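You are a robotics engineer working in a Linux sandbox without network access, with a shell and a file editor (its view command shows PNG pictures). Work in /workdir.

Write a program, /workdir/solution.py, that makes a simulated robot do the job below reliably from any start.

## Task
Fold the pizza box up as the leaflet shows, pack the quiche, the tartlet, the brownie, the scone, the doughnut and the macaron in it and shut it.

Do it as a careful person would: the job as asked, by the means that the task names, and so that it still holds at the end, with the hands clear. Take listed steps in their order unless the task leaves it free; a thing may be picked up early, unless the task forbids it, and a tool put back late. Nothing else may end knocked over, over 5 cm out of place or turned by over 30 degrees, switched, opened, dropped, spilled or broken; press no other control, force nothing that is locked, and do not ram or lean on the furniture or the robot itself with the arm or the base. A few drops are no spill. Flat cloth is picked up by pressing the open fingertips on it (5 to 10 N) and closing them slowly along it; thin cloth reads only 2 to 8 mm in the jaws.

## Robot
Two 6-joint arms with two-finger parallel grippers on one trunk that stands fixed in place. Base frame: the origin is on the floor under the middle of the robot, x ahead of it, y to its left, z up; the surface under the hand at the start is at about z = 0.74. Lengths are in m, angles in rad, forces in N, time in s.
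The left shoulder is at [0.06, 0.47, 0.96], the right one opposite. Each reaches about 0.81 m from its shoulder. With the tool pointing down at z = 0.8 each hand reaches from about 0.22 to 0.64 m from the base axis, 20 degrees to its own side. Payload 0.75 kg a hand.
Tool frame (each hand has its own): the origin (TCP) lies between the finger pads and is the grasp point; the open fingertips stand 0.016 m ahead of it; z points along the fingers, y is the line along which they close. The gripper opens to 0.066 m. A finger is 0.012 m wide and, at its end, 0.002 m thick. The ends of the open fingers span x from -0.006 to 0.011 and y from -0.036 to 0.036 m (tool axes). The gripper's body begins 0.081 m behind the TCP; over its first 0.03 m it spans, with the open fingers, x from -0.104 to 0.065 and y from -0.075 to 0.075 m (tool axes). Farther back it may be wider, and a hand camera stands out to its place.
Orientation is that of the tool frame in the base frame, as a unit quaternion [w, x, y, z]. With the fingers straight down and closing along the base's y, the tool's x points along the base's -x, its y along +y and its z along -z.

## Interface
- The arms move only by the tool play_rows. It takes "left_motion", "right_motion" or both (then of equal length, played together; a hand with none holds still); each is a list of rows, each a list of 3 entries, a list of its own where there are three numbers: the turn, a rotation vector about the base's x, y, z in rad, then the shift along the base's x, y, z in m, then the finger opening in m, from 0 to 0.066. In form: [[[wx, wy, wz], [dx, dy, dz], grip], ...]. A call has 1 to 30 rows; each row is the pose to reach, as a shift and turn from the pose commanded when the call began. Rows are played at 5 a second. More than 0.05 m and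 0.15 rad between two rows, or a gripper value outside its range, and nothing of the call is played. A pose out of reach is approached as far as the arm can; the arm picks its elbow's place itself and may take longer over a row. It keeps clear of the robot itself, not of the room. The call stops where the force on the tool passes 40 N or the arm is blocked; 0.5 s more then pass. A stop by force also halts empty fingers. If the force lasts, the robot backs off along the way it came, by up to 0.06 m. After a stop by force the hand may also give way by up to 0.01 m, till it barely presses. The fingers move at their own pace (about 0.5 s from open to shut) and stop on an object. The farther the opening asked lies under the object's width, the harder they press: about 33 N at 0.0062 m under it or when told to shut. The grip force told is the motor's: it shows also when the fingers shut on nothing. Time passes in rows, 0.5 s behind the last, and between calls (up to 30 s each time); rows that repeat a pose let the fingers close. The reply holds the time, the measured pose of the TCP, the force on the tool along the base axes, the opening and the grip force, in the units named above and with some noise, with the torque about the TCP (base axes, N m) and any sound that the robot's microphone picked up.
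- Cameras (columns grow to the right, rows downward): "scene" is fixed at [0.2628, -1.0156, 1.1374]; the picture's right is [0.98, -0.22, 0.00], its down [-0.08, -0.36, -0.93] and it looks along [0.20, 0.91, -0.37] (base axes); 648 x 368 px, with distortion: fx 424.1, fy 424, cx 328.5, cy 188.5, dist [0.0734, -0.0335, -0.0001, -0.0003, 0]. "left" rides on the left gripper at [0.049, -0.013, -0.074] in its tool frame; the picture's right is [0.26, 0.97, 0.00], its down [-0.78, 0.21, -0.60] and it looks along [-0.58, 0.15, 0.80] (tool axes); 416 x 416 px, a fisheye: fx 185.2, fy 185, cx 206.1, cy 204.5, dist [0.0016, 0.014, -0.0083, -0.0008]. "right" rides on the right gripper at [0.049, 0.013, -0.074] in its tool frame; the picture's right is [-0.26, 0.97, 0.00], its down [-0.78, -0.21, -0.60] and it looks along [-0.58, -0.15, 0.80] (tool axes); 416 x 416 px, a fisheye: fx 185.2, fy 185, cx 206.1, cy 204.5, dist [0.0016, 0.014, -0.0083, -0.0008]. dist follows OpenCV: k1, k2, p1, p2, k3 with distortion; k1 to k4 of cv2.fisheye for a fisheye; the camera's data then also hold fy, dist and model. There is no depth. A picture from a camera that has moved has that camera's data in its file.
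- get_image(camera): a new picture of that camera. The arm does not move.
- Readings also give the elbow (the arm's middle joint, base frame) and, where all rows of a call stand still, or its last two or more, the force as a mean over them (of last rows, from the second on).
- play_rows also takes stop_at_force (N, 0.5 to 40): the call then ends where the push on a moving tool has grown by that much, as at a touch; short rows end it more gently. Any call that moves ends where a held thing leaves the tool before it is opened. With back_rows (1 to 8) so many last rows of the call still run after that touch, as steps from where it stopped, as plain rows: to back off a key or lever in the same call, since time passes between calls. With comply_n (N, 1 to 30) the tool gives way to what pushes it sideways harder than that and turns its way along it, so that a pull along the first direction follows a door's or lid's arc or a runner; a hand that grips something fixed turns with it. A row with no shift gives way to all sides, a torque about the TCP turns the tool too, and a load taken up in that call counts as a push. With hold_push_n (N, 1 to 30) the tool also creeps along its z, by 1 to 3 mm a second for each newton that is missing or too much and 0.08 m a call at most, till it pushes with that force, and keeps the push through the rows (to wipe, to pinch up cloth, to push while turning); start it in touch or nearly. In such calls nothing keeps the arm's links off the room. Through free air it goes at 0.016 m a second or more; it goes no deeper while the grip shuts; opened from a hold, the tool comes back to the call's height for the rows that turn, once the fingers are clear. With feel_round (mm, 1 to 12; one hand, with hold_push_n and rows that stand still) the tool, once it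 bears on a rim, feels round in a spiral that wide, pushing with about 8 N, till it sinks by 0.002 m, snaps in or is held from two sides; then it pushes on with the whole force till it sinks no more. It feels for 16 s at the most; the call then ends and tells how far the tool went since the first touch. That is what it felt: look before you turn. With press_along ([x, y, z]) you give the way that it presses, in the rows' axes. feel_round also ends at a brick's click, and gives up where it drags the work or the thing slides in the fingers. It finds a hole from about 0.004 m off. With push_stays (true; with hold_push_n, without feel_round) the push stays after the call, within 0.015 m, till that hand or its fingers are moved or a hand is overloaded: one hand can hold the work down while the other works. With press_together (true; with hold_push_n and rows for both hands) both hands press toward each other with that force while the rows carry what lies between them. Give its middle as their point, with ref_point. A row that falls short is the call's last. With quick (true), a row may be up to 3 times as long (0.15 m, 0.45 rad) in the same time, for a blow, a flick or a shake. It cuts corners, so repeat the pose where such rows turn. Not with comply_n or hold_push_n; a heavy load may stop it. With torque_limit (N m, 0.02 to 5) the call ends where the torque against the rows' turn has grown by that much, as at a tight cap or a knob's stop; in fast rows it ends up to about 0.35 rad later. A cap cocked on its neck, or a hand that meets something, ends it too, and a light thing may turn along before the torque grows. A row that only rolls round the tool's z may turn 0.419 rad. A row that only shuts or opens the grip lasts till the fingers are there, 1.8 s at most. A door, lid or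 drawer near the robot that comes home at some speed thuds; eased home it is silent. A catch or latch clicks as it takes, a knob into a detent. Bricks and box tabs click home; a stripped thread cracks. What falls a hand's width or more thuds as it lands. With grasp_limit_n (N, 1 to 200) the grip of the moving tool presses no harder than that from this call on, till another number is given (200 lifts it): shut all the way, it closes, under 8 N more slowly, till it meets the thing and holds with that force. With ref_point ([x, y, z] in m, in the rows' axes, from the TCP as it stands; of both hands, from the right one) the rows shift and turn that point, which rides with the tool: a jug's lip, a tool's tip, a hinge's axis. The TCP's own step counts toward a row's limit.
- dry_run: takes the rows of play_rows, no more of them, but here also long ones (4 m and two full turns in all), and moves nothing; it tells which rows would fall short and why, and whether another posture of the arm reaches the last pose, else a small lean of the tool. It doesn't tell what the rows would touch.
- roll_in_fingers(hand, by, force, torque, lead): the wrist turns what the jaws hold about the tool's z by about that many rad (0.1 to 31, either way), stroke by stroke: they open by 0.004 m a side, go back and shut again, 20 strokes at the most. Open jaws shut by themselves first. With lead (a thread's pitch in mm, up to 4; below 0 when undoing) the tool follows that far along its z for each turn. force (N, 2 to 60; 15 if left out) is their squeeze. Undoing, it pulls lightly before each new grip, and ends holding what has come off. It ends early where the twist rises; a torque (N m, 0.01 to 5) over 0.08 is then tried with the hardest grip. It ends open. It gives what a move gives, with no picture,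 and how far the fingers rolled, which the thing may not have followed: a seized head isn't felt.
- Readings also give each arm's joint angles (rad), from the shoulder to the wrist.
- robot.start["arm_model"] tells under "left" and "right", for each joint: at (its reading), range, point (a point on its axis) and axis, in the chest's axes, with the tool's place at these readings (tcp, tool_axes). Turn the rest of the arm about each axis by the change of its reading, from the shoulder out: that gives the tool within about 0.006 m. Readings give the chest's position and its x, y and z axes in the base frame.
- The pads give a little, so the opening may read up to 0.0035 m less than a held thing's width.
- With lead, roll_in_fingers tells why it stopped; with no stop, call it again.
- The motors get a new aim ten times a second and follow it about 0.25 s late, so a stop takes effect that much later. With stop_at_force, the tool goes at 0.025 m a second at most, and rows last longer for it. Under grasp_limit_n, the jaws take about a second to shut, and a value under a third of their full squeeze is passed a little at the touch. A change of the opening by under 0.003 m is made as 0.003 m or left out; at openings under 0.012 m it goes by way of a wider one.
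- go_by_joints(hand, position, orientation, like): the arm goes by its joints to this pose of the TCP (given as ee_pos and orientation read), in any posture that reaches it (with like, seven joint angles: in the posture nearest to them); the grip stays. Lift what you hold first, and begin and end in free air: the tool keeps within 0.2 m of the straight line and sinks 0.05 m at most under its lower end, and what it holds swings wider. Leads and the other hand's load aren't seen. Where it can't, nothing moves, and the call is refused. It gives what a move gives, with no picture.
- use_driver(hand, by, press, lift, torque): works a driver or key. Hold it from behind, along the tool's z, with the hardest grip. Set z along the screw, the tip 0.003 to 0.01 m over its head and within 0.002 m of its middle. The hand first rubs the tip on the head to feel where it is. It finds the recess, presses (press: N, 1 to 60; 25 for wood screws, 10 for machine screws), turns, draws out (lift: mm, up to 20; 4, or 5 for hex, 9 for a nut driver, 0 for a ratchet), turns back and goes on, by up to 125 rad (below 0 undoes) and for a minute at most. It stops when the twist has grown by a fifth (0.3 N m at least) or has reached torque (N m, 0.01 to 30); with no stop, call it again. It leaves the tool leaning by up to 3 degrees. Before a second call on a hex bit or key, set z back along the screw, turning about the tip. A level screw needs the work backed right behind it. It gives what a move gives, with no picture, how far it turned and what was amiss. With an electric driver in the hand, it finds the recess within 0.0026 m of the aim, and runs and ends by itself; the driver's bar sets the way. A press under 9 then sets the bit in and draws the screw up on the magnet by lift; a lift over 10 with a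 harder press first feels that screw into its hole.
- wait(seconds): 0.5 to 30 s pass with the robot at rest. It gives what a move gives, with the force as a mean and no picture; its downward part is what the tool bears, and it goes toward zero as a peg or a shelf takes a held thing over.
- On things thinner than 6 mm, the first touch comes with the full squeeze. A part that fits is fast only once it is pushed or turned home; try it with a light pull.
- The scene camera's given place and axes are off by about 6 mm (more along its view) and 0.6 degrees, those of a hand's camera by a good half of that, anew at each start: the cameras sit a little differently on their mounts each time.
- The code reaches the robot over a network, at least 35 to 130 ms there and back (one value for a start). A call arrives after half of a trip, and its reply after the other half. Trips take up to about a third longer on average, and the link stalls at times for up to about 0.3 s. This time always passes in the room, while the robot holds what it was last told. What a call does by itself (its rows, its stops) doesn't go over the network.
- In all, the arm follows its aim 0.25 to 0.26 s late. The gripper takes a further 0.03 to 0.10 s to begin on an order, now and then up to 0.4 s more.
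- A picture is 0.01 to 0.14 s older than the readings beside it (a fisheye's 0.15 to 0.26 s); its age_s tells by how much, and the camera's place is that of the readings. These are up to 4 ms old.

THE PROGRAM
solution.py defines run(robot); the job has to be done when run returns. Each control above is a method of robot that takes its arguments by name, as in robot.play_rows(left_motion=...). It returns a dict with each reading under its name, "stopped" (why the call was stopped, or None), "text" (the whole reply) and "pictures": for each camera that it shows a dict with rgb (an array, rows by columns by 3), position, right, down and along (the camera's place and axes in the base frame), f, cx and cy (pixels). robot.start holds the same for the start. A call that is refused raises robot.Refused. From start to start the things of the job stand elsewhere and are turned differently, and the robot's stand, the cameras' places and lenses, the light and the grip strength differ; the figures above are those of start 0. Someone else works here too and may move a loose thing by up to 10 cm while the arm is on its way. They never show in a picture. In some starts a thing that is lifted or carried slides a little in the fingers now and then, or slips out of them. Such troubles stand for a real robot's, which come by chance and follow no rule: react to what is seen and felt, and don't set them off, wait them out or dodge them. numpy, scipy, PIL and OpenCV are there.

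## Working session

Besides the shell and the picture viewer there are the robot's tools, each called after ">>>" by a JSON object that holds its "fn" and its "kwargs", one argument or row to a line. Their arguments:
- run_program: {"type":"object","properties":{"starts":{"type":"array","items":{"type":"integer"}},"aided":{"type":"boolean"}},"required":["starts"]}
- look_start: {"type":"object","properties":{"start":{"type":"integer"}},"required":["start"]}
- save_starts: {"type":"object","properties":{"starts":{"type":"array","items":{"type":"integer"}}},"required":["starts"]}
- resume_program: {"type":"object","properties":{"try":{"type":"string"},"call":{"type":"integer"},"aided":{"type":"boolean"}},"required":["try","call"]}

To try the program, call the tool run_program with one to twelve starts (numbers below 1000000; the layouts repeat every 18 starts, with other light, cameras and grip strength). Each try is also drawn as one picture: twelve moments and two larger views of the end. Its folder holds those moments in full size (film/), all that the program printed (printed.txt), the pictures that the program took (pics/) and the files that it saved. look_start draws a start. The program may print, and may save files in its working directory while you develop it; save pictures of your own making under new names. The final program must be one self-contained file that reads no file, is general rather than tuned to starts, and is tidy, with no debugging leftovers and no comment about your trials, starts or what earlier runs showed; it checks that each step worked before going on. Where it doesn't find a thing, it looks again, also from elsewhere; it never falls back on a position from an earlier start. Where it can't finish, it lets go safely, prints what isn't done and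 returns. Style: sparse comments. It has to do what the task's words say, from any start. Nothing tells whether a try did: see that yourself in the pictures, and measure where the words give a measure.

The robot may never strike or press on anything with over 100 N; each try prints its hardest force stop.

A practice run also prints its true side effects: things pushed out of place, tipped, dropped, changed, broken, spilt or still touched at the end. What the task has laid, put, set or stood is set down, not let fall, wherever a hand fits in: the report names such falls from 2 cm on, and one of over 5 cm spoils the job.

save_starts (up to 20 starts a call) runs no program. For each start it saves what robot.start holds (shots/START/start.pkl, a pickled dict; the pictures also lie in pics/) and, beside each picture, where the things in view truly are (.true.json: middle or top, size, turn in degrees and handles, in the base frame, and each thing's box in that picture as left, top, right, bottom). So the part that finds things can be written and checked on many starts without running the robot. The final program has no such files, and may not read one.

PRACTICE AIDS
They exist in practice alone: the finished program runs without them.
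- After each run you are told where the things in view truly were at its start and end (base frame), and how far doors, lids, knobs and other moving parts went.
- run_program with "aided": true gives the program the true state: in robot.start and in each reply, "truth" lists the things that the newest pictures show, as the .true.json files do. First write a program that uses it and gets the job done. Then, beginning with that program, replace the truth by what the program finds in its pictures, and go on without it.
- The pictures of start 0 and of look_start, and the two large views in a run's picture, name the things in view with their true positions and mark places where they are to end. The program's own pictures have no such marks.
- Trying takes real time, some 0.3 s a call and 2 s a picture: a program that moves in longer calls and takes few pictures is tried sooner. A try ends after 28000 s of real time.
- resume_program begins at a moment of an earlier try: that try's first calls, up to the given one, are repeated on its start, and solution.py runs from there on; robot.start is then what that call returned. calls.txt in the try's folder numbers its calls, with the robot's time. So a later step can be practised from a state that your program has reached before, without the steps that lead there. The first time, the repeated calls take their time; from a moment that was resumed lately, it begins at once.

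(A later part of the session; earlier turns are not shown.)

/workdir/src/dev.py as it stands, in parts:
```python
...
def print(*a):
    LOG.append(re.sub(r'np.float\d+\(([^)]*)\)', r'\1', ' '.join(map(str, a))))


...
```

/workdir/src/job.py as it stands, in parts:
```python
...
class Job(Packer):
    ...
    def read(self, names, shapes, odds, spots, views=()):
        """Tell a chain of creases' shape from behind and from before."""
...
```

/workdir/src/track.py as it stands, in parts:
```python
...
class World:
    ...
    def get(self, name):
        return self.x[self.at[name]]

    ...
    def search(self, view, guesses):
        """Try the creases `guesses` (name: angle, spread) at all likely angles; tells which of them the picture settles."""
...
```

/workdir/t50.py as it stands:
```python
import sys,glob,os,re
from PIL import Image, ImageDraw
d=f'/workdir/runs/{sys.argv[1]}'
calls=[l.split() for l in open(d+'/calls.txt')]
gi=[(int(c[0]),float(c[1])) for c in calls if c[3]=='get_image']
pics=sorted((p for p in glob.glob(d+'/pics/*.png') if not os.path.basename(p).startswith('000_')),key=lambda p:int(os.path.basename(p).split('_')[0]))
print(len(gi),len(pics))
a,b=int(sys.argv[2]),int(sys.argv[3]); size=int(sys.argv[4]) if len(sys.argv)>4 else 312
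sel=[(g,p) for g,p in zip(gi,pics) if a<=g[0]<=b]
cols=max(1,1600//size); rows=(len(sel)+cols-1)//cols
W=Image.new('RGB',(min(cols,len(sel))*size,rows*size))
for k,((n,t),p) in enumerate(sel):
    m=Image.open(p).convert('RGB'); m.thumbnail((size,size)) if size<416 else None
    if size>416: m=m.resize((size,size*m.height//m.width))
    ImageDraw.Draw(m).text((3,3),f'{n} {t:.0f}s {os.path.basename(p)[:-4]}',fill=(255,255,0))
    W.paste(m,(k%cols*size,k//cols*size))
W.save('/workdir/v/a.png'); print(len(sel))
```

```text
truly, at the start (base frame, m): pizza box middle [0.435, -0.269, 0.741], turned 176.0 degrees; quiche middle [0.49, 0.216, 0.759], turned -126.0 degrees; pizza box inside top [0.434, -0.27, 0.743], turned 176.0 degrees; tartlet middle [0.442, 0.15, 0.759], turned -126.0 degrees; brownie middle [0.557, 0.168, 0.76], turned -126.0 degrees; scone middle [0.509, 0.101, 0.763], turned -126.0 degrees; doughnut middle [0.623, 0.119, 0.761], turned -126.0 degrees; macaron middle [0.575, 0.053, 0.761], turned -126.0 degrees; pizza box right front ear middle [0.322, -0.133, 0.741], turned to -0.0 degrees (shut 90.0, open 0.0); pizza box front wall middle [0.443, -0.142, 0.741], turned to -0.0 degrees (shut 90.0, open 0.0); pizza box wall top middle [0.445, -0.114, 0.741], turned to -0.0 degrees (shut 90.0, open 0.0); pizza box right side middle [0.313, -0.26, 0.741], turned to 0.0 degrees (shut 90.0, open 0.0); pizza box inner wall middle [0.447, -0.086, 0.741], turned to 0.0 degrees (shut 90.0, open 0.0); pizza box left front ear middle [0.564, -0.15, 0.741], turned to -0.0 degrees (shut 90.0, open 0.0); pizza box left side middle [0.556, -0.277, 0.741], turned to 0.0 degrees (shut 90.0, open 0.0); pizza box right back ear middle [0.305, -0.386, 0.741], turned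 to 0.0 degrees (shut 90.0, open 0.0)
truly, at the end (base frame, m): pizza box middle [0.362, -0.049, 0.741], turned -179.0 degrees; pizza box inside top [0.362, -0.051, 0.743], turned -179.0 degrees; pizza box back wall middle [0.363, -0.152, 0.767], turned to 87.6 degrees (shut 90.0, open 0.0); pizza box lid middle [0.362, -0.056, 0.788], turned to 94.3 degrees (shut 90.0, open 0.0); pizza box right lid wing middle [0.271, -0.055, 0.768], turned to 94.7 degrees (shut 90.0, open 0.0); pizza box right side middle [0.265, -0.05, 0.767], turned to 89.6 degrees (shut 90.0, open 0.0); pizza box wall top middle [0.361, 0.049, 0.792], turned to 89.5 degrees (shut 90.0, open 0.0); pizza box front wall middle [0.361, 0.053, 0.767], turned to 89.4 degrees (shut 90.0, open 0.0); pizza box inner wall middle [0.361, 0.045, 0.767], turned to 89.7 degrees (shut 90.0, open 0.0); pizza box left side middle [0.458, -0.048, 0.767], turned to 89.6 degrees (shut 90.0, open 0.0); pastry board middle [0.532, 0.135, 0.745], turned -126.0 degrees
truly, parts that move: pizza box right front ear turns from 90 (shut) to 0 (open) degrees: -0 at the start, -7.7 to 172 on the way, 89.6 at the end; pizza box front wall turns from 90 (shut) to 0 (open) degrees: -0 at the start, -0 to 91 on the way, 89.4 at the end; pizza box wall top turns from 90 (shut) to 0 (open) degrees: -0 at the start, -0.3 to 98.2 on the way, 89.5 at the end; pizza box right side turns from 90 (shut) to 0 (open) degrees: 0 at the start, 0 to 138.3 on the way, 89.6 at the end; pizza box inner wall turns from 90 (shut) to 0 (open) degrees: 0 at the start, 0 to 109.7 on the way, 89.7 at the end; pizza box left front ear turns from 90 (shut) to 0 (open) degrees: -0 at the start, -10.1 to 172 on the way, 89.6 at the end; pizza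 box left side turns from 90 (shut) to 0 (open) degrees: 0 at the start, 0 to 139.4 on the way, 89.6 at the end; pizza box right back ear turns from 90 (shut) to 0 (open) degrees: 0 at the start, -7.7 to 169.8 on the way, 89.5 at the end
The box is folded, packed and shut.

start 165: the program ran to its end; ended at 1442 s after 870 calls; force stops 2, the hardest at 40 N; side effects: none; picture: runs/150_start165/film.png
truly, at the start (base frame, m): pizza box middle [0.415, -0.166, 0.741], turned 151.0 degrees; quiche middle [0.541, 0.125, 0.759], turned 76.0 degrees; pizza box inside top [0.415, -0.168, 0.743], turned 151.0 degrees; tartlet middle [0.561, 0.205, 0.759], turned 76.0 degrees; brownie middle [0.461, 0.145, 0.76], turned 76.0 degrees; scone middle [0.481, 0.225, 0.763], turned 76.0 degrees; doughnut middle [0.382, 0.165, 0.761], turned 76.0 degrees; macaron middle [0.402, 0.245, 0.761], turned 76.0 degrees; pizza box right side middle [0.309, -0.108, 0.741], turned to 0.0 degrees (shut 90.0, open 0.0); pizza box right front ear middle [0.371, 0.004, 0.741], turned to 0.0 degrees (shut 90.0, open 0.0); pizza box front wall middle [0.477, -0.055, 0.741], turned to -0.0 degrees (shut 90.0, open 0.0); pizza box right back ear middle [0.248, -0.218, 0.741], turned to 0.0 degrees (shut 90.0, open 0.0); pizza box wall top middle [0.49, -0.03, 0.741], turned to -0.0 degrees (shut 90.0, open 0.0); pizza box inner wall middle [0.504, -0.006, 0.741], turned to 0.0 degrees (shut 90.0, open 0.0); pizza box back wall middle [0.354, -0.277, 0.741], turned to -0.0 degrees (shut 90.0, open 0.0); pastry board middle [0.471, 0.185, 0.745], turned 76.0 degrees
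truly, at the end (base frame, m): pizza box middle [0.364, -0.058, 0.741], turned 179.0 degrees; pizza box inside top [0.364, -0.06, 0.743], turned 179.0 degrees; pizza box right back ear middle [0.294, -0.156, 0.767], turned to 89.4 degrees (shut 90.0, open 0.0); pizza box back wall middle [0.362, -0.161, 0.767], turned to 87.6 degrees (shut 90.0, open 0.0); pastry board middle [0.471, 0.185, 0.745], turned 76.0 degrees; pizza box lid middle [0.364, -0.065, 0.788], turned to 94.4 degrees (shut 90.0, open 0.0); pizza box right lid wing middle [0.272, -0.061, 0.768], turned to 90.5 degrees (shut 90.0, open 0.0); pizza box right side middle [0.267, -0.057, 0.767], turned to 89.6 degrees (shut 90.0, open 0.0); pizza box wall top middle [0.366, 0.04, 0.792], turned to 89.8 degrees (shut 90.0, open 0.0); pizza box front wall middle [0.366, 0.044, 0.767], turned to 89.4 degrees (shut 90.0, open 0.0); pizza box inner wall middle [0.365, 0.036, 0.767], turned to 89.4 degrees (shut 90.0, open 0.0); pizza box left side middle [0.461, -0.06, 0.767], turned to 89.6 degrees (shut 90.0, open 0.0)
truly, parts that move: pizza box right side turns from 90 (shut) to 0 (open) degrees: 0 at the start, 0 to 139.7 on the way, 89.6 at the end; pizza box right front ear turns from 90 (shut) to 0 (open) degrees: 0 at the start, -10.6 to 172 on the way, 89.6 at the end; pizza box front wall turns from 90 (shut) to 0 (open) degrees: -0 at the start, -0 to 91.2 on the way, 89.4 at the end; pizza box right back ear turns from 90 (shut) to 0 (open) degrees: 0 at the start, -10.5 to 172 on the way, 89.4 at the end; pizza box wall top turns from 90 (shut) to 0 (open) degrees: -0 at the start, -0.2 to 95.9 on the way, 89.8 at the end; pizza box inner wall turns from 90 (shut) to 0 (open) degrees: 0 at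 the start, 0 to 109.4 on the way, 89.4 at the end; pizza box back wall turns from 90 (shut) to 0 (open) degrees: -0 at the start, -1.7 to 90.5 on the way, 87.6 at the end; pizza box left side turns from 90 (shut) to 0 (open) degrees: 0 at the start, 0 to 137.6 on the way, 89.6 at the end
folding the side-: stopped in row 8 (right hand): the force on the tool passed its limit at 40 N (the readings are from after the stop); the commanded pose is now the measured one
folding the side+: stopped in row 10 (right hand): the force on the tool passed its limit at 40 N (the readings are from after the stop); the commanded pose is now the measured one
locking the front wall: the card does not give way
The box is folded, packed and shut.

start 166: the program ran to its end; ended at 1217 s after 756 calls; force stops 0; side effects: none; picture: runs/150_start166/film.png
truly, at the start (base frame, m): pizza box middle [0.445, -0.257, 0.741], turned -155.0 degrees; quiche middle [0.6, 0.196, 0.759], turned 101.0 degrees; pizza box inside top [0.445, -0.259, 0.743], turned -155.0 degrees; tartlet middle [0.583, 0.276, 0.759], turned 101.0 degrees; brownie middle [0.519, 0.179, 0.76], turned 101.0 degrees; scone middle [0.503, 0.26, 0.763], turned 101.0 degrees; doughnut middle [0.439, 0.163, 0.761], turned 101.0 degrees; macaron middle [0.423, 0.243, 0.761], turned 101.0 degrees; pizza box inner wall middle [0.368, -0.091, 0.741], turned to 0.0 degrees (shut 90.0, open 0.0); pizza box wall top middle [0.38, -0.116, 0.741], turned to -0.0 degrees (shut 90.0, open 0.0); pizza box front wall middle [0.392, -0.142, 0.741], turned to -0.0 degrees (shut 90.0, open 0.0); pizza box right front ear middle [0.281, -0.192, 0.741], turned to -0.0 degrees (shut 90.0, open 0.0); pizza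 box left front ear middle [0.502, -0.091, 0.741], turned to -0.0 degrees (shut 90.0, open 0.0); pastry board middle [0.511, 0.219, 0.745], turned 101.0 degrees; pizza box right side middle [0.334, -0.308, 0.741], turned to 0.0 degrees (shut 90.0, open 0.0); pizza box left side middle [0.555, -0.206, 0.741], turned to 0.0 degrees (shut 90.0, open 0.0)
truly, at the end (base frame, m): pizza box inside top [0.365, -0.045, 0.743], turned 177.0 degrees; pizza box back wall middle [0.361, -0.145, 0.767], turned to 87.6 degrees (shut 90.0, open 0.0); pizza box wall top middle [0.37, 0.055, 0.792], turned to 90.1 degrees (shut 90.0, open 0.0); pastry board middle [0.511, 0.219, 0.745], turned 101.0 degrees; pizza box lid middle [0.365, -0.05, 0.788], turned to 94.3 degrees (shut 90.0, open 0.0); pizza box front wall middle [0.37, 0.059, 0.767], turned to 89.4 degrees (shut 90.0, open 0.0); pizza box right lid wing middle [0.274, -0.043, 0.768], turned to 91.7 degrees (shut 90.0, open 0.0); pizza box inner wall middle [0.37, 0.052, 0.767], turned to 89.1 degrees (shut 90.0, open 0.0); pizza box right side middle [0.269, -0.039, 0.767], turned to 89.6 degrees (shut 90.0, open 0.0); pizza box lid flap middle [0.369, 0.047, 0.764], turned to 85.4 degrees (shut 90.0, open 0.0); pizza box left side middle [0.462, -0.047, 0.767], turned to 89.6 degrees (shut 90.0, open 0.0)
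truly, parts that move: pizza box inner wall turns from 90 (shut) to 0 (open) degrees: 0 at the start, 0 to 109.9 on the way, 89.1 at the end; pizza box wall top turns from 90 (shut) to 0 (open) degrees: -0 at the start, -0.3 to 98.6 on the way, 90.1 at the end; pizza box front wall turns from 90 (shut) to 0 (open) degrees: -0 at the start, -0.3 to 91 on the way, 89.4 at the end; pizza box right front ear turns from 90 (shut) to 0 (open) degrees: -0 at the start, -8.3 to 172 on the way, 89.6 at the end; pizza box left front ear turns from 90 (shut) to 0 (open) degrees: -0 at the start, -10 to 172 on the way, 89.6 at the end; pizza box right side turns from 90 (shut) to 0 (open) degrees: 0 at the start, 0 to 138.6 on the way, 89.6 at the end; pizza box left side turns from 90 (shut) to 0 (open) degrees: 0 at the start, 0 to 139.4 on the way, 89.6 at the end; pizza box back wall turns from 90 (shut) to 0 (open) degrees: -0 at the start, -1.8 to 90.6 on the way, 87.6 at the end
The box is folded, packed and shut.

start 167: the program ran to its end; ended at 1247 s after 787 calls; force stops 1, the hardest at 40 N; side effects: none; picture: runs/150_start167/film.png
truly, at the start (base frame, m): pizza box middle [0.439, -0.247, 0.741], turned -169.0 degrees; quiche middle [0.44, 0.303, 0.759], turned -122.0 degrees; pizza box inside top [0.44, -0.249, 0.743], turned -169.0 degrees; tartlet middle [0.397, 0.233, 0.759], turned -122.0 degrees; brownie middle [0.51, 0.26, 0.76], turned -122.0 degrees; scone middle [0.467, 0.19, 0.763], turned -122.0 degrees; doughnut middle [0.58, 0.217, 0.761], turned -122.0 degrees; macaron middle [0.537, 0.147, 0.761], turned -122.0 degrees; pizza box inner wall middle [0.404, -0.068, 0.741], turned to 0.0 degrees (shut 90.0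, open 0.0); pizza box wall top middle [0.409, -0.095, 0.741], turned to -0.0 degrees (shut 90.0, open 0.0); pizza box front wall middle [0.415, -0.123, 0.741], turned to -0.0 degrees (shut 90.0, open 0.0); pizza box right front ear middle [0.295, -0.146, 0.741], turned to -0.0 degrees (shut 90.0, open 0.0); pizza box left front ear middle [0.534, -0.098, 0.741], turned to -0.0 degrees (shut 90.0, open 0.0); pizza box right side middle [0.32, -0.271, 0.741], turned to 0.0 degrees (shut 90.0, open 0.0); pastry board middle [0.489, 0.225, 0.745], turned -122.0 degrees; pizza box left side middle [0.559, -0.224, 0.741], turned to 0.0 degrees (shut 90.0, open 0.0)
truly, at the end (base frame, m): pizza box middle [0.361, -0.045, 0.741], turned -180.0 degrees; pizza box inside top [0.361, -0.047, 0.743], turned -180.0 degrees; pizza box right back ear middle [0.293, -0.144, 0.767], turned to 89.4 degrees (shut 90.0, open 0.0); pizza box back wall middle [0.362, -0.148, 0.767], turned to 87.6 degrees (shut 90.0, open 0.0); pizza box lid middle [0.361, -0.052, 0.788], turned to 94.3 degrees (shut 90.0, open 0.0); pastry board middle [0.489, 0.225, 0.745], turned -122.0 degrees; pizza box right lid wing middle [0.27, -0.05, 0.768], turned to 94.1 degrees (shut 90.0, open 0.0); pizza box right side middle [0.264, -0.046, 0.767], turned to 89.6 degrees (shut 90.0, open 0.0); pizza box wall top middle [0.36, 0.053, 0.792], turned to 90.4 degrees (shut 90.0, open 0.0); pizza box front wall middle [0.36, 0.057, 0.767], turned to 89.4 degrees (shut 90.0, open 0.0); pizza box inner wall middle [0.36, 0.049, 0.767], turned to 88.8 degrees (shut 90.0, open 0.0); pizza box left side middle [0.458, -0.045, 0.767], turned to 89.6 degrees (shut 90.0, open 0.0)
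truly, parts that move: pizza box inner wall turns from 90 (shut) to 0 (open) degrees: 0 at the start, 0 to 109.7 on the way, 88.8 at the end; pizza box wall top turns from 90 (shut) to 0 (open) degrees: -0 at the start, -0.3 to 98.5 on the way, 90.4 at the end; pizza box front wall turns from 90 (shut) to 0 (open) degrees: -0 at the start, -0 to 91.1 on the way, 89.4 at the end; pizza box right front ear turns from 90 (shut) to 0 (open) degrees: -0 at the start, -4.5 to 169.9 on the way, 89.6 at the end; pizza box left front ear turns from 90 (shut) to 0 (open) degrees: -0 at the start, -6.7 to 172 on the way, 89.6 at the end; pizza box right side turns from 90 (shut) to 0 (open) degrees: 0 at the start, 0 to 136.7 on the way, 89.6 at the end; pizza box left side turns from 90 (shut) to 0 (open) degrees: 0 at the start, 0 to 137.8 on the way, 89.6 at the end; pizza box back wall turns from 90 (shut) to 0 (open) degrees: -0 at the start, -2.3 to 90.5 on the way, 87.6 at the end
folding the wing+: stopped in row 3 (right hand): the force on the tool passed its limit at 40 N (the readings are from after the stop); the commanded pose is now the measured one
The box is folded, packed and shut.

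start 168: the program ran to its end; ended at 996 s after 681 calls; force stops 0; side effects: none; picture: runs/150_start168/film.png
truly, at the start (base frame, m): pizza box middle [0.497, -0.192, 0.741], turned -169.0 degrees; quiche middle [0.533, 0.101, 0.759], turned 4.0 degrees; pizza box inside top [0.497, -0.193, 0.743], turned -169.0 degrees; tartlet middle [0.615, 0.106, 0.759], turned 4.0 degrees; brownie middle [0.528, 0.183, 0.76], turned 4.0 degrees; scone middle [0.61, 0.188, 0.763], turned 4.0 degrees; doughnut middle [0.523, 0.265, 0.761], turned 4.0 degrees; macaron middle [0.604, 0.27, 0.761], turned 4.0 degrees; pizza box right front ear middle [0.353, -0.09, 0.741], turned to -0.0 degrees (shut 90.0, open 0.0); pizza box right side middle [0.378, -0.215, 0.741], turned to 0.0 degrees (shut 90.0, open 0.0); pizza box front wall middle [0.472, -0.067, 0.741], turned to -0.0 degrees (shut 90.0, open 0.0); pizza box wall top middle [0.467, -0.039, 0.741], turned to -0.0 degrees (shut 90.0, open 0.0); pizza box inner wall middle [0.461, -0.012, 0.741], turned to 0.0 degrees (shut 90.0, open 0.0); pastry board middle [0.569, 0.185, 0.745], turned 4.0 degrees; pizza box right back ear middle [0.402, -0.339, 0.741], turned to 0.0 degrees (shut 90.0, open 0.0); pizza box left front ear middle [0.591, -0.043, 0.741], turned to -0.0 degrees (shut 90.0, open 0.0)
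truly, at the end (base frame, m): pizza box middle [0.254, -0.162, 0.063], turned -42.0 degrees; quiche middle [0.533, 0.101, 0.759], turned 4.0 degrees; pizza box inside top [0.253, -0.164, 0.062], turned -42.0 degrees; tartlet middle [0.615, 0.106, 0.759], turned 4.0 degrees; brownie middle [0.528, 0.183, 0.76], turned 4.0 degrees; scone middle [0.61, 0.188, 0.763], turned 4.0 degrees; doughnut middle [0.523, 0.265, 0.761], turned 4.0 degrees; macaron middle [0.604, 0.27, 0.761], turned 4.0 degrees; pastry board middle [0.569, 0.185, 0.745], turned 4.0 degrees
truly, parts that move: pizza box right front ear turns from 90 (shut) to 0 (open) degrees: -0 at the start, -5.8 to -0 on the way, -0.5 at the end; pizza box right side turns from 90 (shut) to 0 (open) degrees: 0 at the start, 0 to 137.6 on the way, 70.8 at the end; pizza box front wall turns from 90 (shut) to 0 (open) degrees: -0 at the start, -0.2 to 1.8 on the way, -0.2 at the end; pizza box wall top turns from 90 (shut) to 0 (open) degrees: -0 at the start, -0 to 0.5 on the way, 0.4 at the end; pizza box inner wall turns from 90 (shut) to 0 (open) degrees: 0 at the start, 0 to 0.4 on the way, 0.4 at the end; pizza box right back ear turns from 90 (shut) to 0 (open) degrees: 0 at the start, -5.8 to 0.1 on the way, -0.5 at the end; pizza box left front ear turns from 90 (shut) to 0 (open) degrees: -0 at the start, -0 to 0.5 on the way, 0.2 at the end; pizza box left side turns from 90 (shut) to 0 (open) degrees: 0 at the start, 0 to 101.4 on the way, 51.8 at the end
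folding the side+: the box is not found
folding the side+: the box has moved
folding the side+: row 3 (row 3: the arm would meet the robot's body; short by 0.018 m and 0.0 rad)
looking again: the box is not found
looking again: the box is not found
folding the side+: row 3 (row 3: the arm would meet the robot's body; short by 0.019 m and 0.0 rad)
looking again: the box is not found
looking again: the box is not found
folding the side+: row 3 (row 3: the arm would meet the robot's body; short by 0.017 m and 0.0 rad)
looking again: the box is not found
looking again: the box is not found
folding the side+: row 3 (row 3: the arm would meet the robot's body; short by 0.017 m and 0.0 rad)
looking again: the box is not found
looking again: the box is not found
folding the side+: row 3 (row 3: the arm would meet the robot's body; short by 0.016 m and 0.0 rad)
looking again: the box is not found
looking again: the box is not found
folding the side+: row 3 (row 3: the arm would meet the robot's body; short by 0.019 m and 0.0 rad)
looking again: the box is not found
folding the side+: row 3 (row 3: the arm would meet the robot's body; short by 0.018 m and 0.0 rad)
looking again: the box is not found
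looking again: the box is not found
folding the side+: row 3 (row 3: the arm would meet the robot's body; short by 0.019 m and 0.0 rad)
looking again: the box is not found
looking again: the box is not found
folding the side+: row 3 (row 3: the arm would meet the robot's body; short by 0.018 m and 0.0 rad)
looking again: the box is not found
looking again: the box is not found
folding the side+: row 3 (row 3: the arm would meet the robot's body; short by 0.017 m and 0.0 rad)
looking again: the box is not found
looking again: the box is not found
folding the side+: row 3 (row 3: the arm would meet the robot's body; short by 0.019 m and 0.0 rad)
looking again: the box is not found
looking again: the box is not found
folding the side+: row 3 (row 3: the arm would meet the robot's body; short by 0.02 m and 0.0 rad)
looking again: the box is not found
looking again: the box is not found
Not done: folding the side+, folding the back ear-, folding the back ear+, folding the front ear+, folding the front ear-, locking the front wall, folding the flap, folding the wing-, folding the wing+, folding the back wall, packing the quiche, packing the tartlet, packing the brownie, packing the scone, packing the doughnut, packing the macaron, shutting the lid

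start 169: the program ran to its end; ended at 1256 s after 759 calls; force stops 2, the hardest at 40 N; side effects: none; picture: runs/150_start169/film.png
truly, at the start (base frame, m): pizza box middle [0.384, -0.092, 0.741], turned -148.0 degrees; quiche middle [0.606, 0.345, 0.759], turned 154.0 degrees; pizza box inside top [0.385, -0.094, 0.743], turned -148.0 degrees; tartlet middle [0.532, 0.381, 0.759], turned 154.0 degrees; brownie middle [0.569, 0.272, 0.76], turned 154.0 degrees; scone middle [0.496, 0.308, 0.763], turned 154.0 degrees; doughnut middle [0.533, 0.198, 0.761], turned 154.0 degrees; macaron middle [0.459, 0.234, 0.761], turned 154.0 degrees; pizza box front wall middle [0.318, 0.016, 0.741], turned to -0.0 degrees (shut 90.0, open 0.0); pizza box wall top middle [0.303, 0.04, 0.741], turned to -0.0 degrees (shut 90.0, open 0.0); pizza box right side middle [0.28, -0.156, 0.741], turned to 0.0 degrees (shut 90.0, open 0.0); pizza box right front ear middle [0.214, -0.047, 0.741], turned to -0.0 degrees (shut 90.0, open 0.0); pizza box inner wall middle [0.288, 0.064, 0.741], turned to 0.0 degrees (shut 90.0, open 0.0); pizza box left side middle [0.488, -0.029, 0.741], turned to 0.0 degrees (shut 90.0, open 0.0); pizza box left front ear middle [0.421, 0.08, 0.741], turned to -0.0 degrees (shut 90.0, open 0.0); pizza box back wall middle [0.45, -0.2, 0.741], turned to -0.0 degrees (shut 90.0, open 0.0)
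truly, at the end (base frame, m): pizza box middle [0.379, -0.052, 0.741], turned 177.0 degrees; pizza box inside top [0.379, -0.054, 0.743], turned 177.0 degrees; pizza box back wall middle [0.373, -0.154, 0.767], turned to 87.6 degrees (shut 90.0, open 0.0); pastry board middle [0.532, 0.29, 0.745], turned 154.0 degrees; pizza box lid middle [0.379, -0.059, 0.788], turned to 94.3 degrees (shut 90.0, open 0.0); pizza box right lid wing middle [0.288, -0.051, 0.768], turned to 93.9 degrees (shut 90.0, open 0.0); pizza box right front ear middle [0.318, 0.05, 0.767], turned to 89.6 degrees (shut 90.0, open 0.0); pizza box wall top middle [0.385, 0.046, 0.792], turned to 89.0 degrees (shut 90.0, open 0.0); pizza box right side middle [0.283, -0.046, 0.767], turned to 89.6 degrees (shut 90.0, open 0.0); pizza box front wall middle [0.385, 0.05, 0.767], turned to 89.4 degrees (shut 90.0, open 0.0); pizza box inner wall middle [0.385, 0.043, 0.767], turned to 90.2 degrees (shut 90.0, open 0.0); pizza box lid flap middle [0.385, 0.038, 0.764], turned to 85.4 degrees (shut 90.0, open 0.0); pizza box left side middle [0.476, -0.058, 0.767], turned to 89.6 degrees (shut 90.0, open 0.0)
truly, parts that move: pizza box front wall turns from 90 (shut) to 0 (open) degrees: -0 at the start, -0.2 to 91.1 on the way, 89.4 at the end; pizza box wall top turns from 90 (shut) to 0 (open) degrees: -0 at the start, -0.3 to 97.7 on the way, 89 at the end; pizza box right side turns from 90 (shut) to 0 (open) degrees: 0 at the start, 0 to 136.6 on the way, 89.6 at the end; pizza box right front ear turns from 90 (shut) to 0 (open) degrees: -0 at the start, -3.2 to 172 on the way, 89.6 at the end; pizza box inner wall turns from 90 (shut) to 0 (open) degrees: 0 at the start, 0 to 109.2 on the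 way, 90.2 at the end; pizza box left side turns from 90 (shut) to 0 (open) degrees: 0 at the start, 0 to 139.3 on the way, 89.6 at the end; pizza box left front ear turns from 90 (shut) to 0 (open) degrees: -0 at the start, -9.7 to 172 on the way, 89.6 at the end; pizza box back wall turns from 90 (shut) to 0 (open) degrees: -0 at the start, -0.9 to 90.5 on the way, 87.6 at the end
folding the side-: stopped in row 3 (right hand): the force on the tool passed its limit at 40 N (the readings are from after the stop); the commanded pose is now the measured one
folding the wing-: stopped in row 3 (right hand): the force on the tool passed its limit at 40 N (the readings are from after the stop); the commanded pose is now the measured one
packing the doughnut: it has moved
The box is folded, packed and shut.
```

```bash
cd /workdir; python3 - <<EOF
L=[l.split() for l in open('runs/150_start168/calls.txt')]
print(' '.join((f"{float(l[1])-float(p[1]):.1f}" if l[3][:2]=='pl' else f"[{l[0]}]" if l[3][:2]=='ge' else 'J') for p,l in zip(L[0:],L[1:200])))
EOF
python3 t50.py 150_start168 30 150 266; cat src/fold.py | sed -n 1,150p
```

```text
0.8 J 1.4 [5] 1.3 0.8 1.4 2.9 1.4 [11] J 0.8 [14] 1.3 0.8 1.4 1.5 1.4 [20] J 1.4 [23] 0.9 0.8 1.3 6.4 1.4 5.3 3.1 2.6 1.7 0.9 4.4 [35] J 0.8 [38] J 1.0 [41] 1.3 0.8 1.2 1.3 1.8 1.8 2.4 1.6 1.1 3.4 [52] J 3.4 [55] 1.3 1.0 1.6 1.6 1.5 [61] J 0.8 [64] 1.3 0.9 1.2 1.2 2.0 1.8 2.0 1.4 J 1.2 3.5 [76] J 0.9 [79] 1.4 1.3 2.4 1.8 [84] J 1.0 [87] 1.3 0.8 0.9 1.2 1.2 1.9 2.3 1.8 1.5 J 1.2 3.4 [100] J 0.8 [103] 1.3 1.2 1.9 1.9 [108] J 1.3 1.2 [112] 0.9 1.3 6.4 1.4 5.3 2.6 1.5 4.4 [121] J 1.2 1.3 [125] 1.3 0.8 0.8 1.3 6.4 1.4 5.3 2.7 2.6 1.9 0.9 4.4 [138] J 0.8 [141] J 0.9 [144] 2.0 J 1.6 [148] 1.3 0.8 0.9 1.2 1.2 2.3 2.4 1.9 4.9 [158] J 0.8 [161] J 0.8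 [164] J 0.9 [167] J 0.8 [170] J 0.8 [173] [174] [175] J 0.8 [178] J 2.0 [181] J 1.4 [184] J 0.8 [187] J 1.4 2.0 1.6 J 1.4 [194] J 0.8 [197] J 0.9 [200]
200 200
21


FLAT = 0.36
LENGTH = {'side': 0.0496, 'wing': 0.0418, 'flap': 0.0416}
SPOTS = {'side': (0, -0.03, 0.03, -0.06, 0.06), 'wing': (-0.01, -0.04, 0.02), 'flap': (0, -0.03, 0.03)}


def along(a):
    return vec(np.cos(a), np.sin(a))


def outward(a):
    return vec(np.sin(a), -np.cos(a))


def finger(F, c, pitch, x, z, roll, w):
    """The tool across the crease F, with the low corner of its inner fingertip at (x, z); c tells which way round it is."""
    R = ry(-roll) @ rx(pitch) @ aim(-EZ, c * EY)
    return F @ held(R, vec(x, 0, z), TIP - np.clip(c * pitch * 10, -1, 1) * CORNER - c * w / 2 * EY)


class Fold:
    """One fingertip holds the card down inside a crease while the other bends the panel beyond it."""

    def __init__(self, job, name, hand, c, pitch, s):
        self.job, self.name, self.hand, self.c, self.pitch, self.s = job, name, hand, c, pitch, s
        self.arm, self.length, self.floor = job.arm[hand], LENGTH[name.strip('+-')], 0.0
        self.update()

    def update(self):
        world = self.job.world
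        self.F, self.rest = world.crease(self.name, self.s), world.angles[self.name]
        self.flat = self.rest < FLAT
        self.start = max(0, self.rest - 0.07) if self.flat else self.rest

    def at(self, a, z, roll, w):
        return finger(self.F, self.c, self.pitch, -a, z + self.floor, roll, w)

    def tip(self, w):
        return TIP - self.c * w / 2 * EY

    def bear(self, a, states, force, grips=None, drag=0.0, **options):
        """Play (roll, opening) states with the inner fingertip pressing; then take its height as the card's."""
        arm, poses = self.arm, [self.at(a, CARD / 2, *k) for k in states]
        widths = [w for _, w in states]
        loads = [wrench(T, -f * EZ - drag * self.F[:3, 0], self.tip(w))
                 for T, f, w in zip(poses, np.broadcast_to(force, len(poses)), widths)]
        self.job.play(self.hand, poses, widths if grips is None else grips, loads, **options)
        higher = apply(arm.pose, self.tip(arm.width))[2] - apply(poses[-1], self.tip(widths[-1]))[2]
        self.floor, arm.wanted = np.clip(self.floor + higher, -0.005, 0.005), arm.q

    def inside(self):
        """How far the inner fingertip is from the crease."""
        return -apply(inv(self.F) @ self.arm.pose, self.tip(self.arm.width))[0]

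    def plan(self, want, a=None):
        """The inner fingertip's distance from the crease, the angle that can be reached, and (roll, opening) by angle."""
        length, start = self.length, self.start
        a = a or min(0.0605 - length * np.cos(start), length + 0.004)
        most = min(0.87, np.arcsin(min(1, 0.026 / a)))

        def edge(t):
            return vec(a, -CARD / 2) + length * along(t) + 0.0015 * outward(t)

        def state(t):
            roll = min(max(np.interp(t, angles, stuck), 0.65 * (t - start - 0.6)), most)
            w = edge(t) @ along(roll) if t - roll < np.pi / 2 else (0.0015 + a * np.sin(t)) / np.sin(t - roll)
            return roll, min(OPEN, w)

        # While the edge sticks to the outer pad, the hand has to roll along with it.
        up, angles = edge(start)[1] + 0.0025 * self.flat, np.linspace(start, np.pi, 80)
        edges = vec(a, -CARD / 2) + (length * along(angles.clip(0, 2)) + 0.0015 * outward(angles.clip(0, 2))).T
        rolls = np.arctan2(edges[:, 1], edges[:, 0]) - np.arcsin((up / np.linalg.norm(edges, axis=1)).clip(-1, 1))
        stuck = np.maximum.accumulate(rolls)
        locked = angles[(stuck > most) & (angles - most < 1.05)]
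        return a, min(want, *locked, most + np.arccos(max(-1, (0.003 - a * np.cos(most)) / length))), state

    def path(self, want):
        a, end, state = self.plan(want)
        return [self.at(a, 0.06, 0, OPEN)] + [self.at(a, 0, *state(t)) for t in np.linspace(self.start, end, 6)]

    def catch(self, a, w, press):
        """Find the roll at which the outer fingertip skims the table, and shut on the card's edge."""
        job, arm, roll, wide = self.job, self.arm, -0.045, min(OPEN, w + 0.005)
        for _ in range(3):
            job.move(self.hand, self.at(a, 0.009, roll, wide), wide, exact=0.0015)
            self.bear(a, [(roll, wide)] * 3, [1, 4, 6])
            self.bear(a, [(roll, x) for x in (wide, wide, w + 0.002, w, w)], press, [wide] + [0] * 4, grasp_limit_n=6)
            tell(job, f'catch {roll:.3f} floor {self.floor * 1e3:.1f} (w{w * 1e3:.0f}) a{self.inside() * 1e3:.0f}', self.hand)  #dev
            if arm.squeeze > 3 and arm.width > self.length - 0.003:
                return roll
            roll += 0.015 if self.inside() < a - 0.0025 else -0.015
            self.bear(a, [(roll, x) for x in np.linspace(arm.width + 0.003, wide, 3)], [6, 3, 0])
            job.move(self.hand, self.at(a, 0.03, roll, wide))
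            job.look(self.hand)
            self.update()
        raise Trouble('the edge slips from the finger')

    def bend(self, want, hold, effort):
        """One stroke; `effort` adds newtons to the press and the squeeze that lift a flat panel by its edge."""
        job, hand, arm, press = self.job, self.hand, self.arm, 27
        job.travel(hand, self.at(self.plan(want)[0], 0.035 + 0.03 * np.sin(self.rest), 0, OPEN), OPEN)
        job.look(hand)
        self.update()
        a, end, state = self.plan(want)
        last, w, below = self.start, state(self.start)[1], 0
        if self.flat:
            below = self.catch(a, w, press + effort) - state(last)[0]
            a, end, state = self.plan(self.start + 1, np.clip(self.inside(), 0.002, a))
        else:
            job.move(hand, self.at(a, 0.008, 0, OPEN), exact=0.0015)
            self.bear(a, [(0, OPEN)] * 3, [1, 4, 6])
            self.bear(a, [(0, x) for x in (OPEN, w + 0.002, w)], press, [OPEN, w, w - 0.005], grasp_limit_n=6)
        # A side that is nipped flat bends its ears outward.
        holding, narrowest = True, max(0.0125, state(want)[1] - 0.002) if 'side' in self.name else 0.0
        while holding and last < end - 0.05:
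            if self.flat and last == self.start:
                angles, squeeze = last + vec(0.03, 0.06, 0.07, 0.07), 6
            elif self.flat:
                # The more the hand rolls, the more its own press shuts the jaws.
                angles = np.r_[last, np.linspace(last, last + 0.31, 22 if last < 0.2 else 9)]
                squeeze = np.interp(last - self.start, [0.07, 0.38, 0.69], [15 + effort, 9 + effort, 5])
            else:
                angles = np.linspace(last, min(end, last + 0.55), 7)[1:]
                squeeze = np.interp(last - state(last)[0], [0.8, 1.2], [5, 20])
            states, last = [(r + below, x) for r, x in map(state, angles)], angles[-1]
            nip = 0.002 if angles[0] - states[0][0] > 0.95 else 0.016 if self.flat else 0.008
            self.expect(last)
            grips = [max(narrowest, min(x - nip, max(arm.grip, arm.width - 0.002))) for _, x in states]
            drag = 10 * (self.flat and last < 1.2)
            self.bear(a, states, press + effort * (last < 0.8), grips, drag, grasp_limit_n=float(squeeze))
            tell(job, f'bend {np.degrees(last):.0f} r{states[-1][0]:.2f} (w{states[-1][1] * 1e3:.0f}) a{self.inside() * 1e3:.0f}', hand)  #dev
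            holding = arm.squeeze > 3 or arm.width > states[-1][1] - 0.012
        if not holding:
            self.expect(angles[0])
        elif hold and last > 2.2:
            self.bear(a, states[-1:] * 4, press, max(narrowest, states[-1][1] - 0.008))
            tell(job, 'nipped', hand)  #dev
            job.take(job.robot.wait(seconds=hold))
        self.release(max(0, state(last)[0]), last > 1.6)
        job.glance(hand)

    def expect(self, bent):
        """Where the panel should spring back to."""
        self.job.expect(self.name, max(self.rest, 0.55 * (bent - 0.26)), 0.3 if bent > 0.6 else 0.1)

    def release(self, roll, unroll):
        """Ease off before the jaws open, so that the inner fingertip doesn't dig into the card."""
        a, w, end = self.inside(), self.arm.width, 0 if unroll else roll
        self.floor = max(self.floor, -0.002)
```

View /workdir/v/a.png

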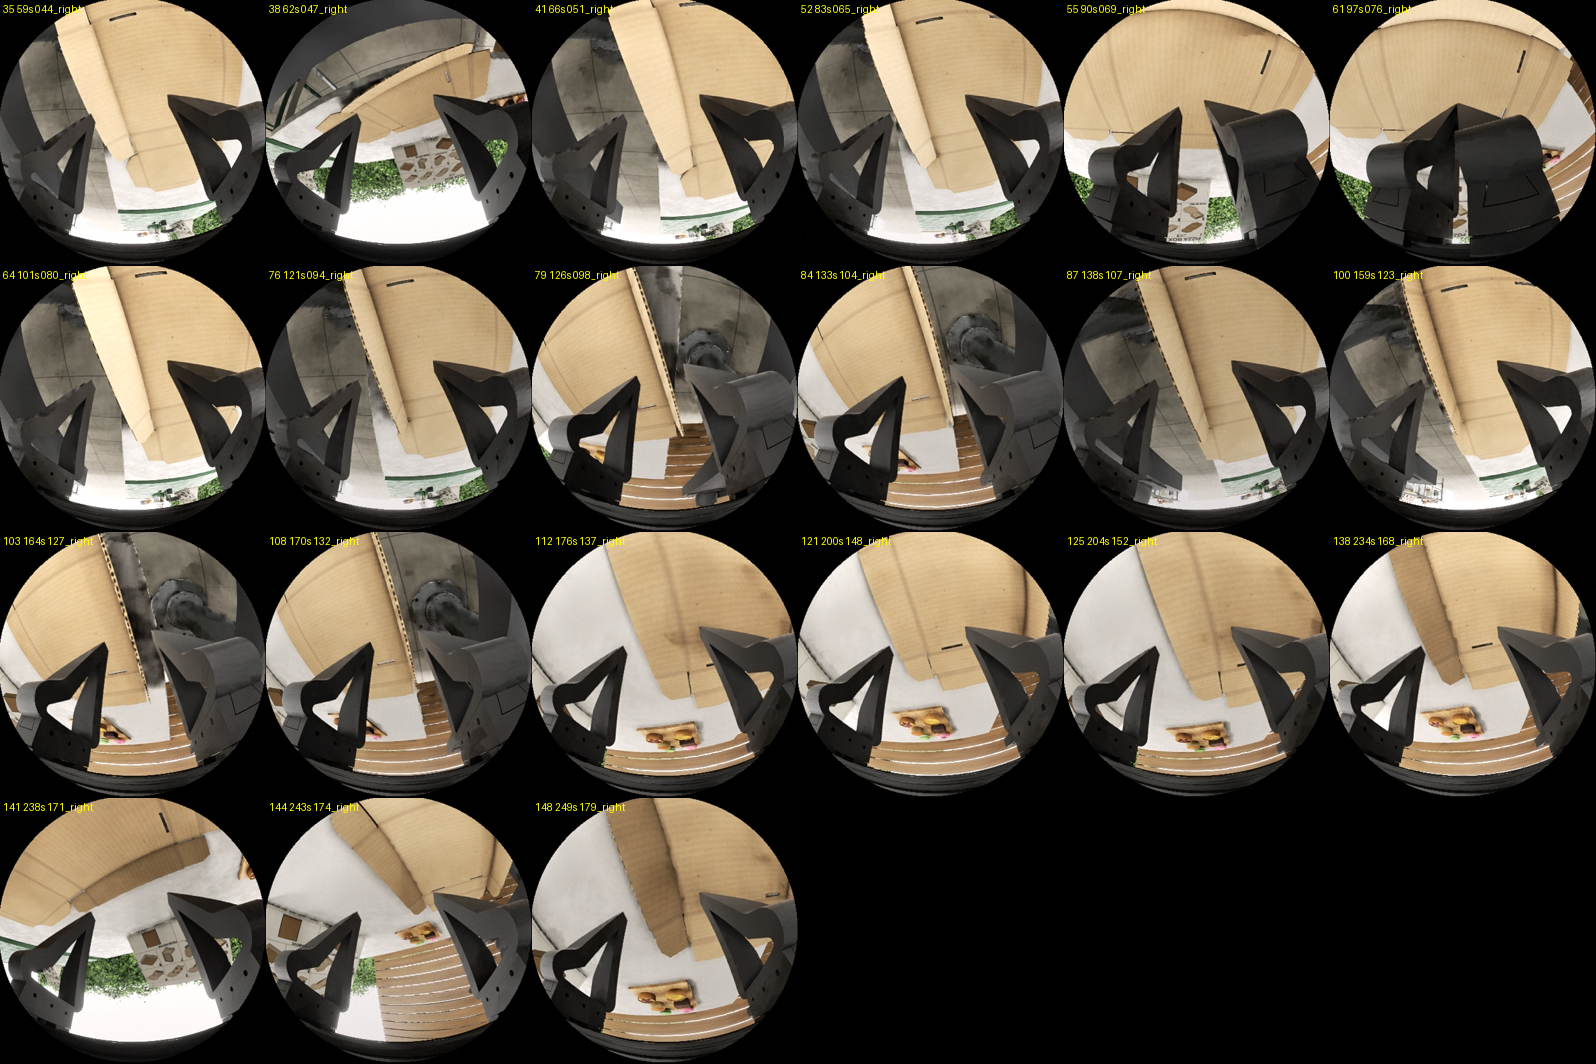

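```bash
cd /workdir && python3 t50.py 150_start168 138 176 400; sed -n 150,165p src/fold.py; ls runs/150_start168/film
```

```text
200 200
12
        self.floor = max(self.floor, -0.002)
        self.job.play(self.hand, [self.at(a, z, roll, w) for z in (0.001, 0.003, 0.006)])
        states = np.linspace((0.006, roll, min(OPEN, self.arm.width + 0.003)), (0.006, end, OPEN), 8)
        if self.flat:
            # So near the crease a fingertip can stick; standing it up while low levers it out.
            states, end = [*states[1::2], *[(0.003, r, OPEN) for r in np.linspace(roll, -0.07, 9).clip(0)]], 0
        away = [self.at(a + 0.006 * end, 0.025, end, OPEN), self.at(a, 0.065, 0, OPEN), self.at(a + 0.05, 0.09, 0, OPEN)]
        away = [self.at(a, 0.009, end, OPEN), away[0]] + through(away)
        self.job.play(self.hand, [self.at(a, *k) for k in states] + away, [k[2] for k in states] + [OPEN] * len(away), free=True)


def on_inner(front, top, inner, r):
    """A point on the outer face of the inner wall, seen along the front crease."""
    a = front + top + inner
    return 0.05 * along(front) + 0.007 * along(front + top) + r * along(a) + 0.0015 * outward(a)

00_0s.png
01_52s.png
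02_100s.png
03_164s.png
04_261s.png
05_385s.png
06_511s.png
07_572s.png
08_669s.png
09_788s.png
10_908s.png
11_996s.png
```

View /workdir/v/a.png

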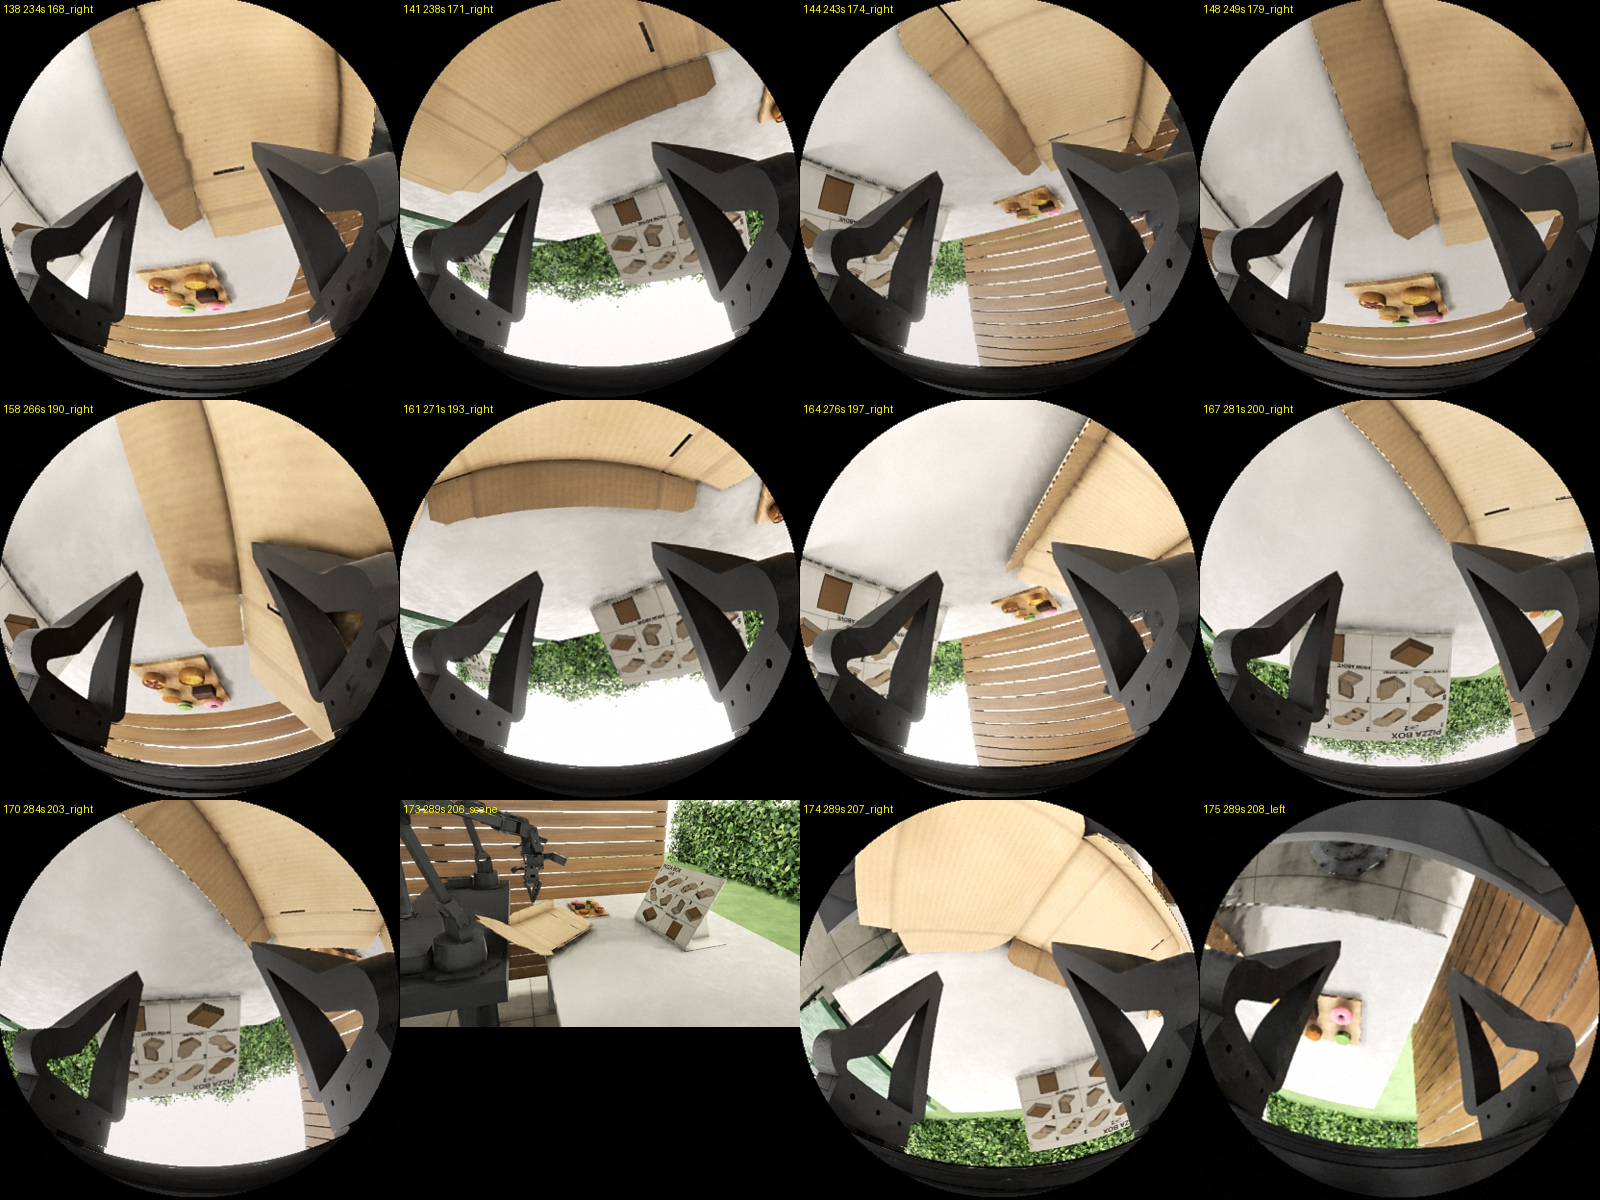

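```bash
cd /workdir && cat > solution.py <<'EOF'
import numpy as np
from scipy.spatial.transform import Rotation as Rot
def show(tag, r):
    w, x, y, z = r['right_orientation']
    R = Rot.from_quat([x, y, z, w]).as_matrix()
    p, g = np.array(r['right_ee_pos']), r['right_grip_width']
    print(tag, 'tips', [np.round(p + R @ [0, s * g / 2, 0.016], 4).tolist() for s in (-1, 1)], 'z', np.round(R[:, 2], 2), 'w', g, 'f', r['right_finger_force'], 'F', r['right_wrist_force'], r.get('stopped'))
    print('   ', [(t['name'][10:], t['centre'], t.get('now'), t.get('tilt')) for t in r.get('truth', []) if t['name'] in ('pizza box', 'pizza box left side')])
def run(robot):
    show('start', robot.start)
    r = robot.wait(seconds=0.5)
    show('waited', r)
    r2 = robot.get_image(camera='right')
    r2 = robot.get_image(camera='scene')
    print([(t['name'][10:], t['centre'], t.get('now'), t.get('tilt')) for t in r2.get('truth', []) if t['name'] in ('pizza box', 'pizza box left side')])
EOF
python3 - <<'EOF'
import glob,re
n=e=0
for f in glob.glob('/workdir/runs/1[2-4]*/log.txt'):
    L=open(f).read().splitlines()
    flat=False; cur=''
    for i,l in enumerate(L):
        if '== ' in l: flat=False; cur=l.split('== ')[1][:20]
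        if ' catch ' in l: flat=True
        m=re.search(r' bend (\d+) ',l)
        if m and not flat and not re.search(r' bend |nipped|stop',L[i+1]) :
            n+=1
            if int(m[1])<=91: e+=1; print(f.split('/')[3],cur,l[:110],'|',L[i+1][:70])
print(n,e)
EOF
```

```text
124_start25 folding the side+: 140 bend 86 r0.85 (w49) a15: s+=98 r(-2,1,-0) w40 g0 F(3,1,23) | 143 look r 0.85/112 e(-10,-0,0) [s+~52 lead 17]: s+=53 box(397,-208,74
140_start141 folding the side+: 136 bend 84 r0.87 (w50) a14: s+=94 r(-2,2,-1) w42 g1 F(3,2,23) | 139 look r 0.92/111 e(9,-9,-1) [s+~45 lead 3]: s+=46 box(384,-208,741,
140_start138 folding the side+: 136 bend 91 r0.87 (w47) a16: s+=93 box(396,-208,741,-1,t0) r(-1,4,-2) w43 g4 F(6,5,21) | 139 look r 0.93/103 e(0,-6,-0) [s+~49 lead 4]: s+=50 box(393,-207,742,
121_start23 folding the side+: 138 bend 84 r0.87 (w50) a15: s+=92 r(-3,3,-0) w42 g1 F(5,6,22) | 141 look r 0.93/105 e(-2,-8,-0) [s+~42 lead 5]: s+=45 box(389,-204,742
127_start110 folding the flap: 438 bend 91 r0.66 (w44) a18: flap=107 r(-3,1,-5) w26 g0 F(0,-0,17) | 441 look r 0.91/84 e(5,-1,0) [be-~82 !] [flap~49 lead 1]: flap=50 box(
127_start120 folding the side+: 175 bend 87 r0.85 (w49) a15: s+=100 r(-2,2,-1) w40 g0 F(6,6,21) | 178 look r 0.92/96 e(-5,-2,-0) [s+~48 lead 16]: s+=51 box(390,-214,742
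124_start21 folding the side+: 144 bend 84 r0.87 (w50) a12: s+=96 r(-1,1,-1) w41 g0 F(4,2,22) | 147 look r 0.91/115 e(5,2,-0) [s+~42 lead 5]: s+=47 box(379,-218,741,1
223 7
```

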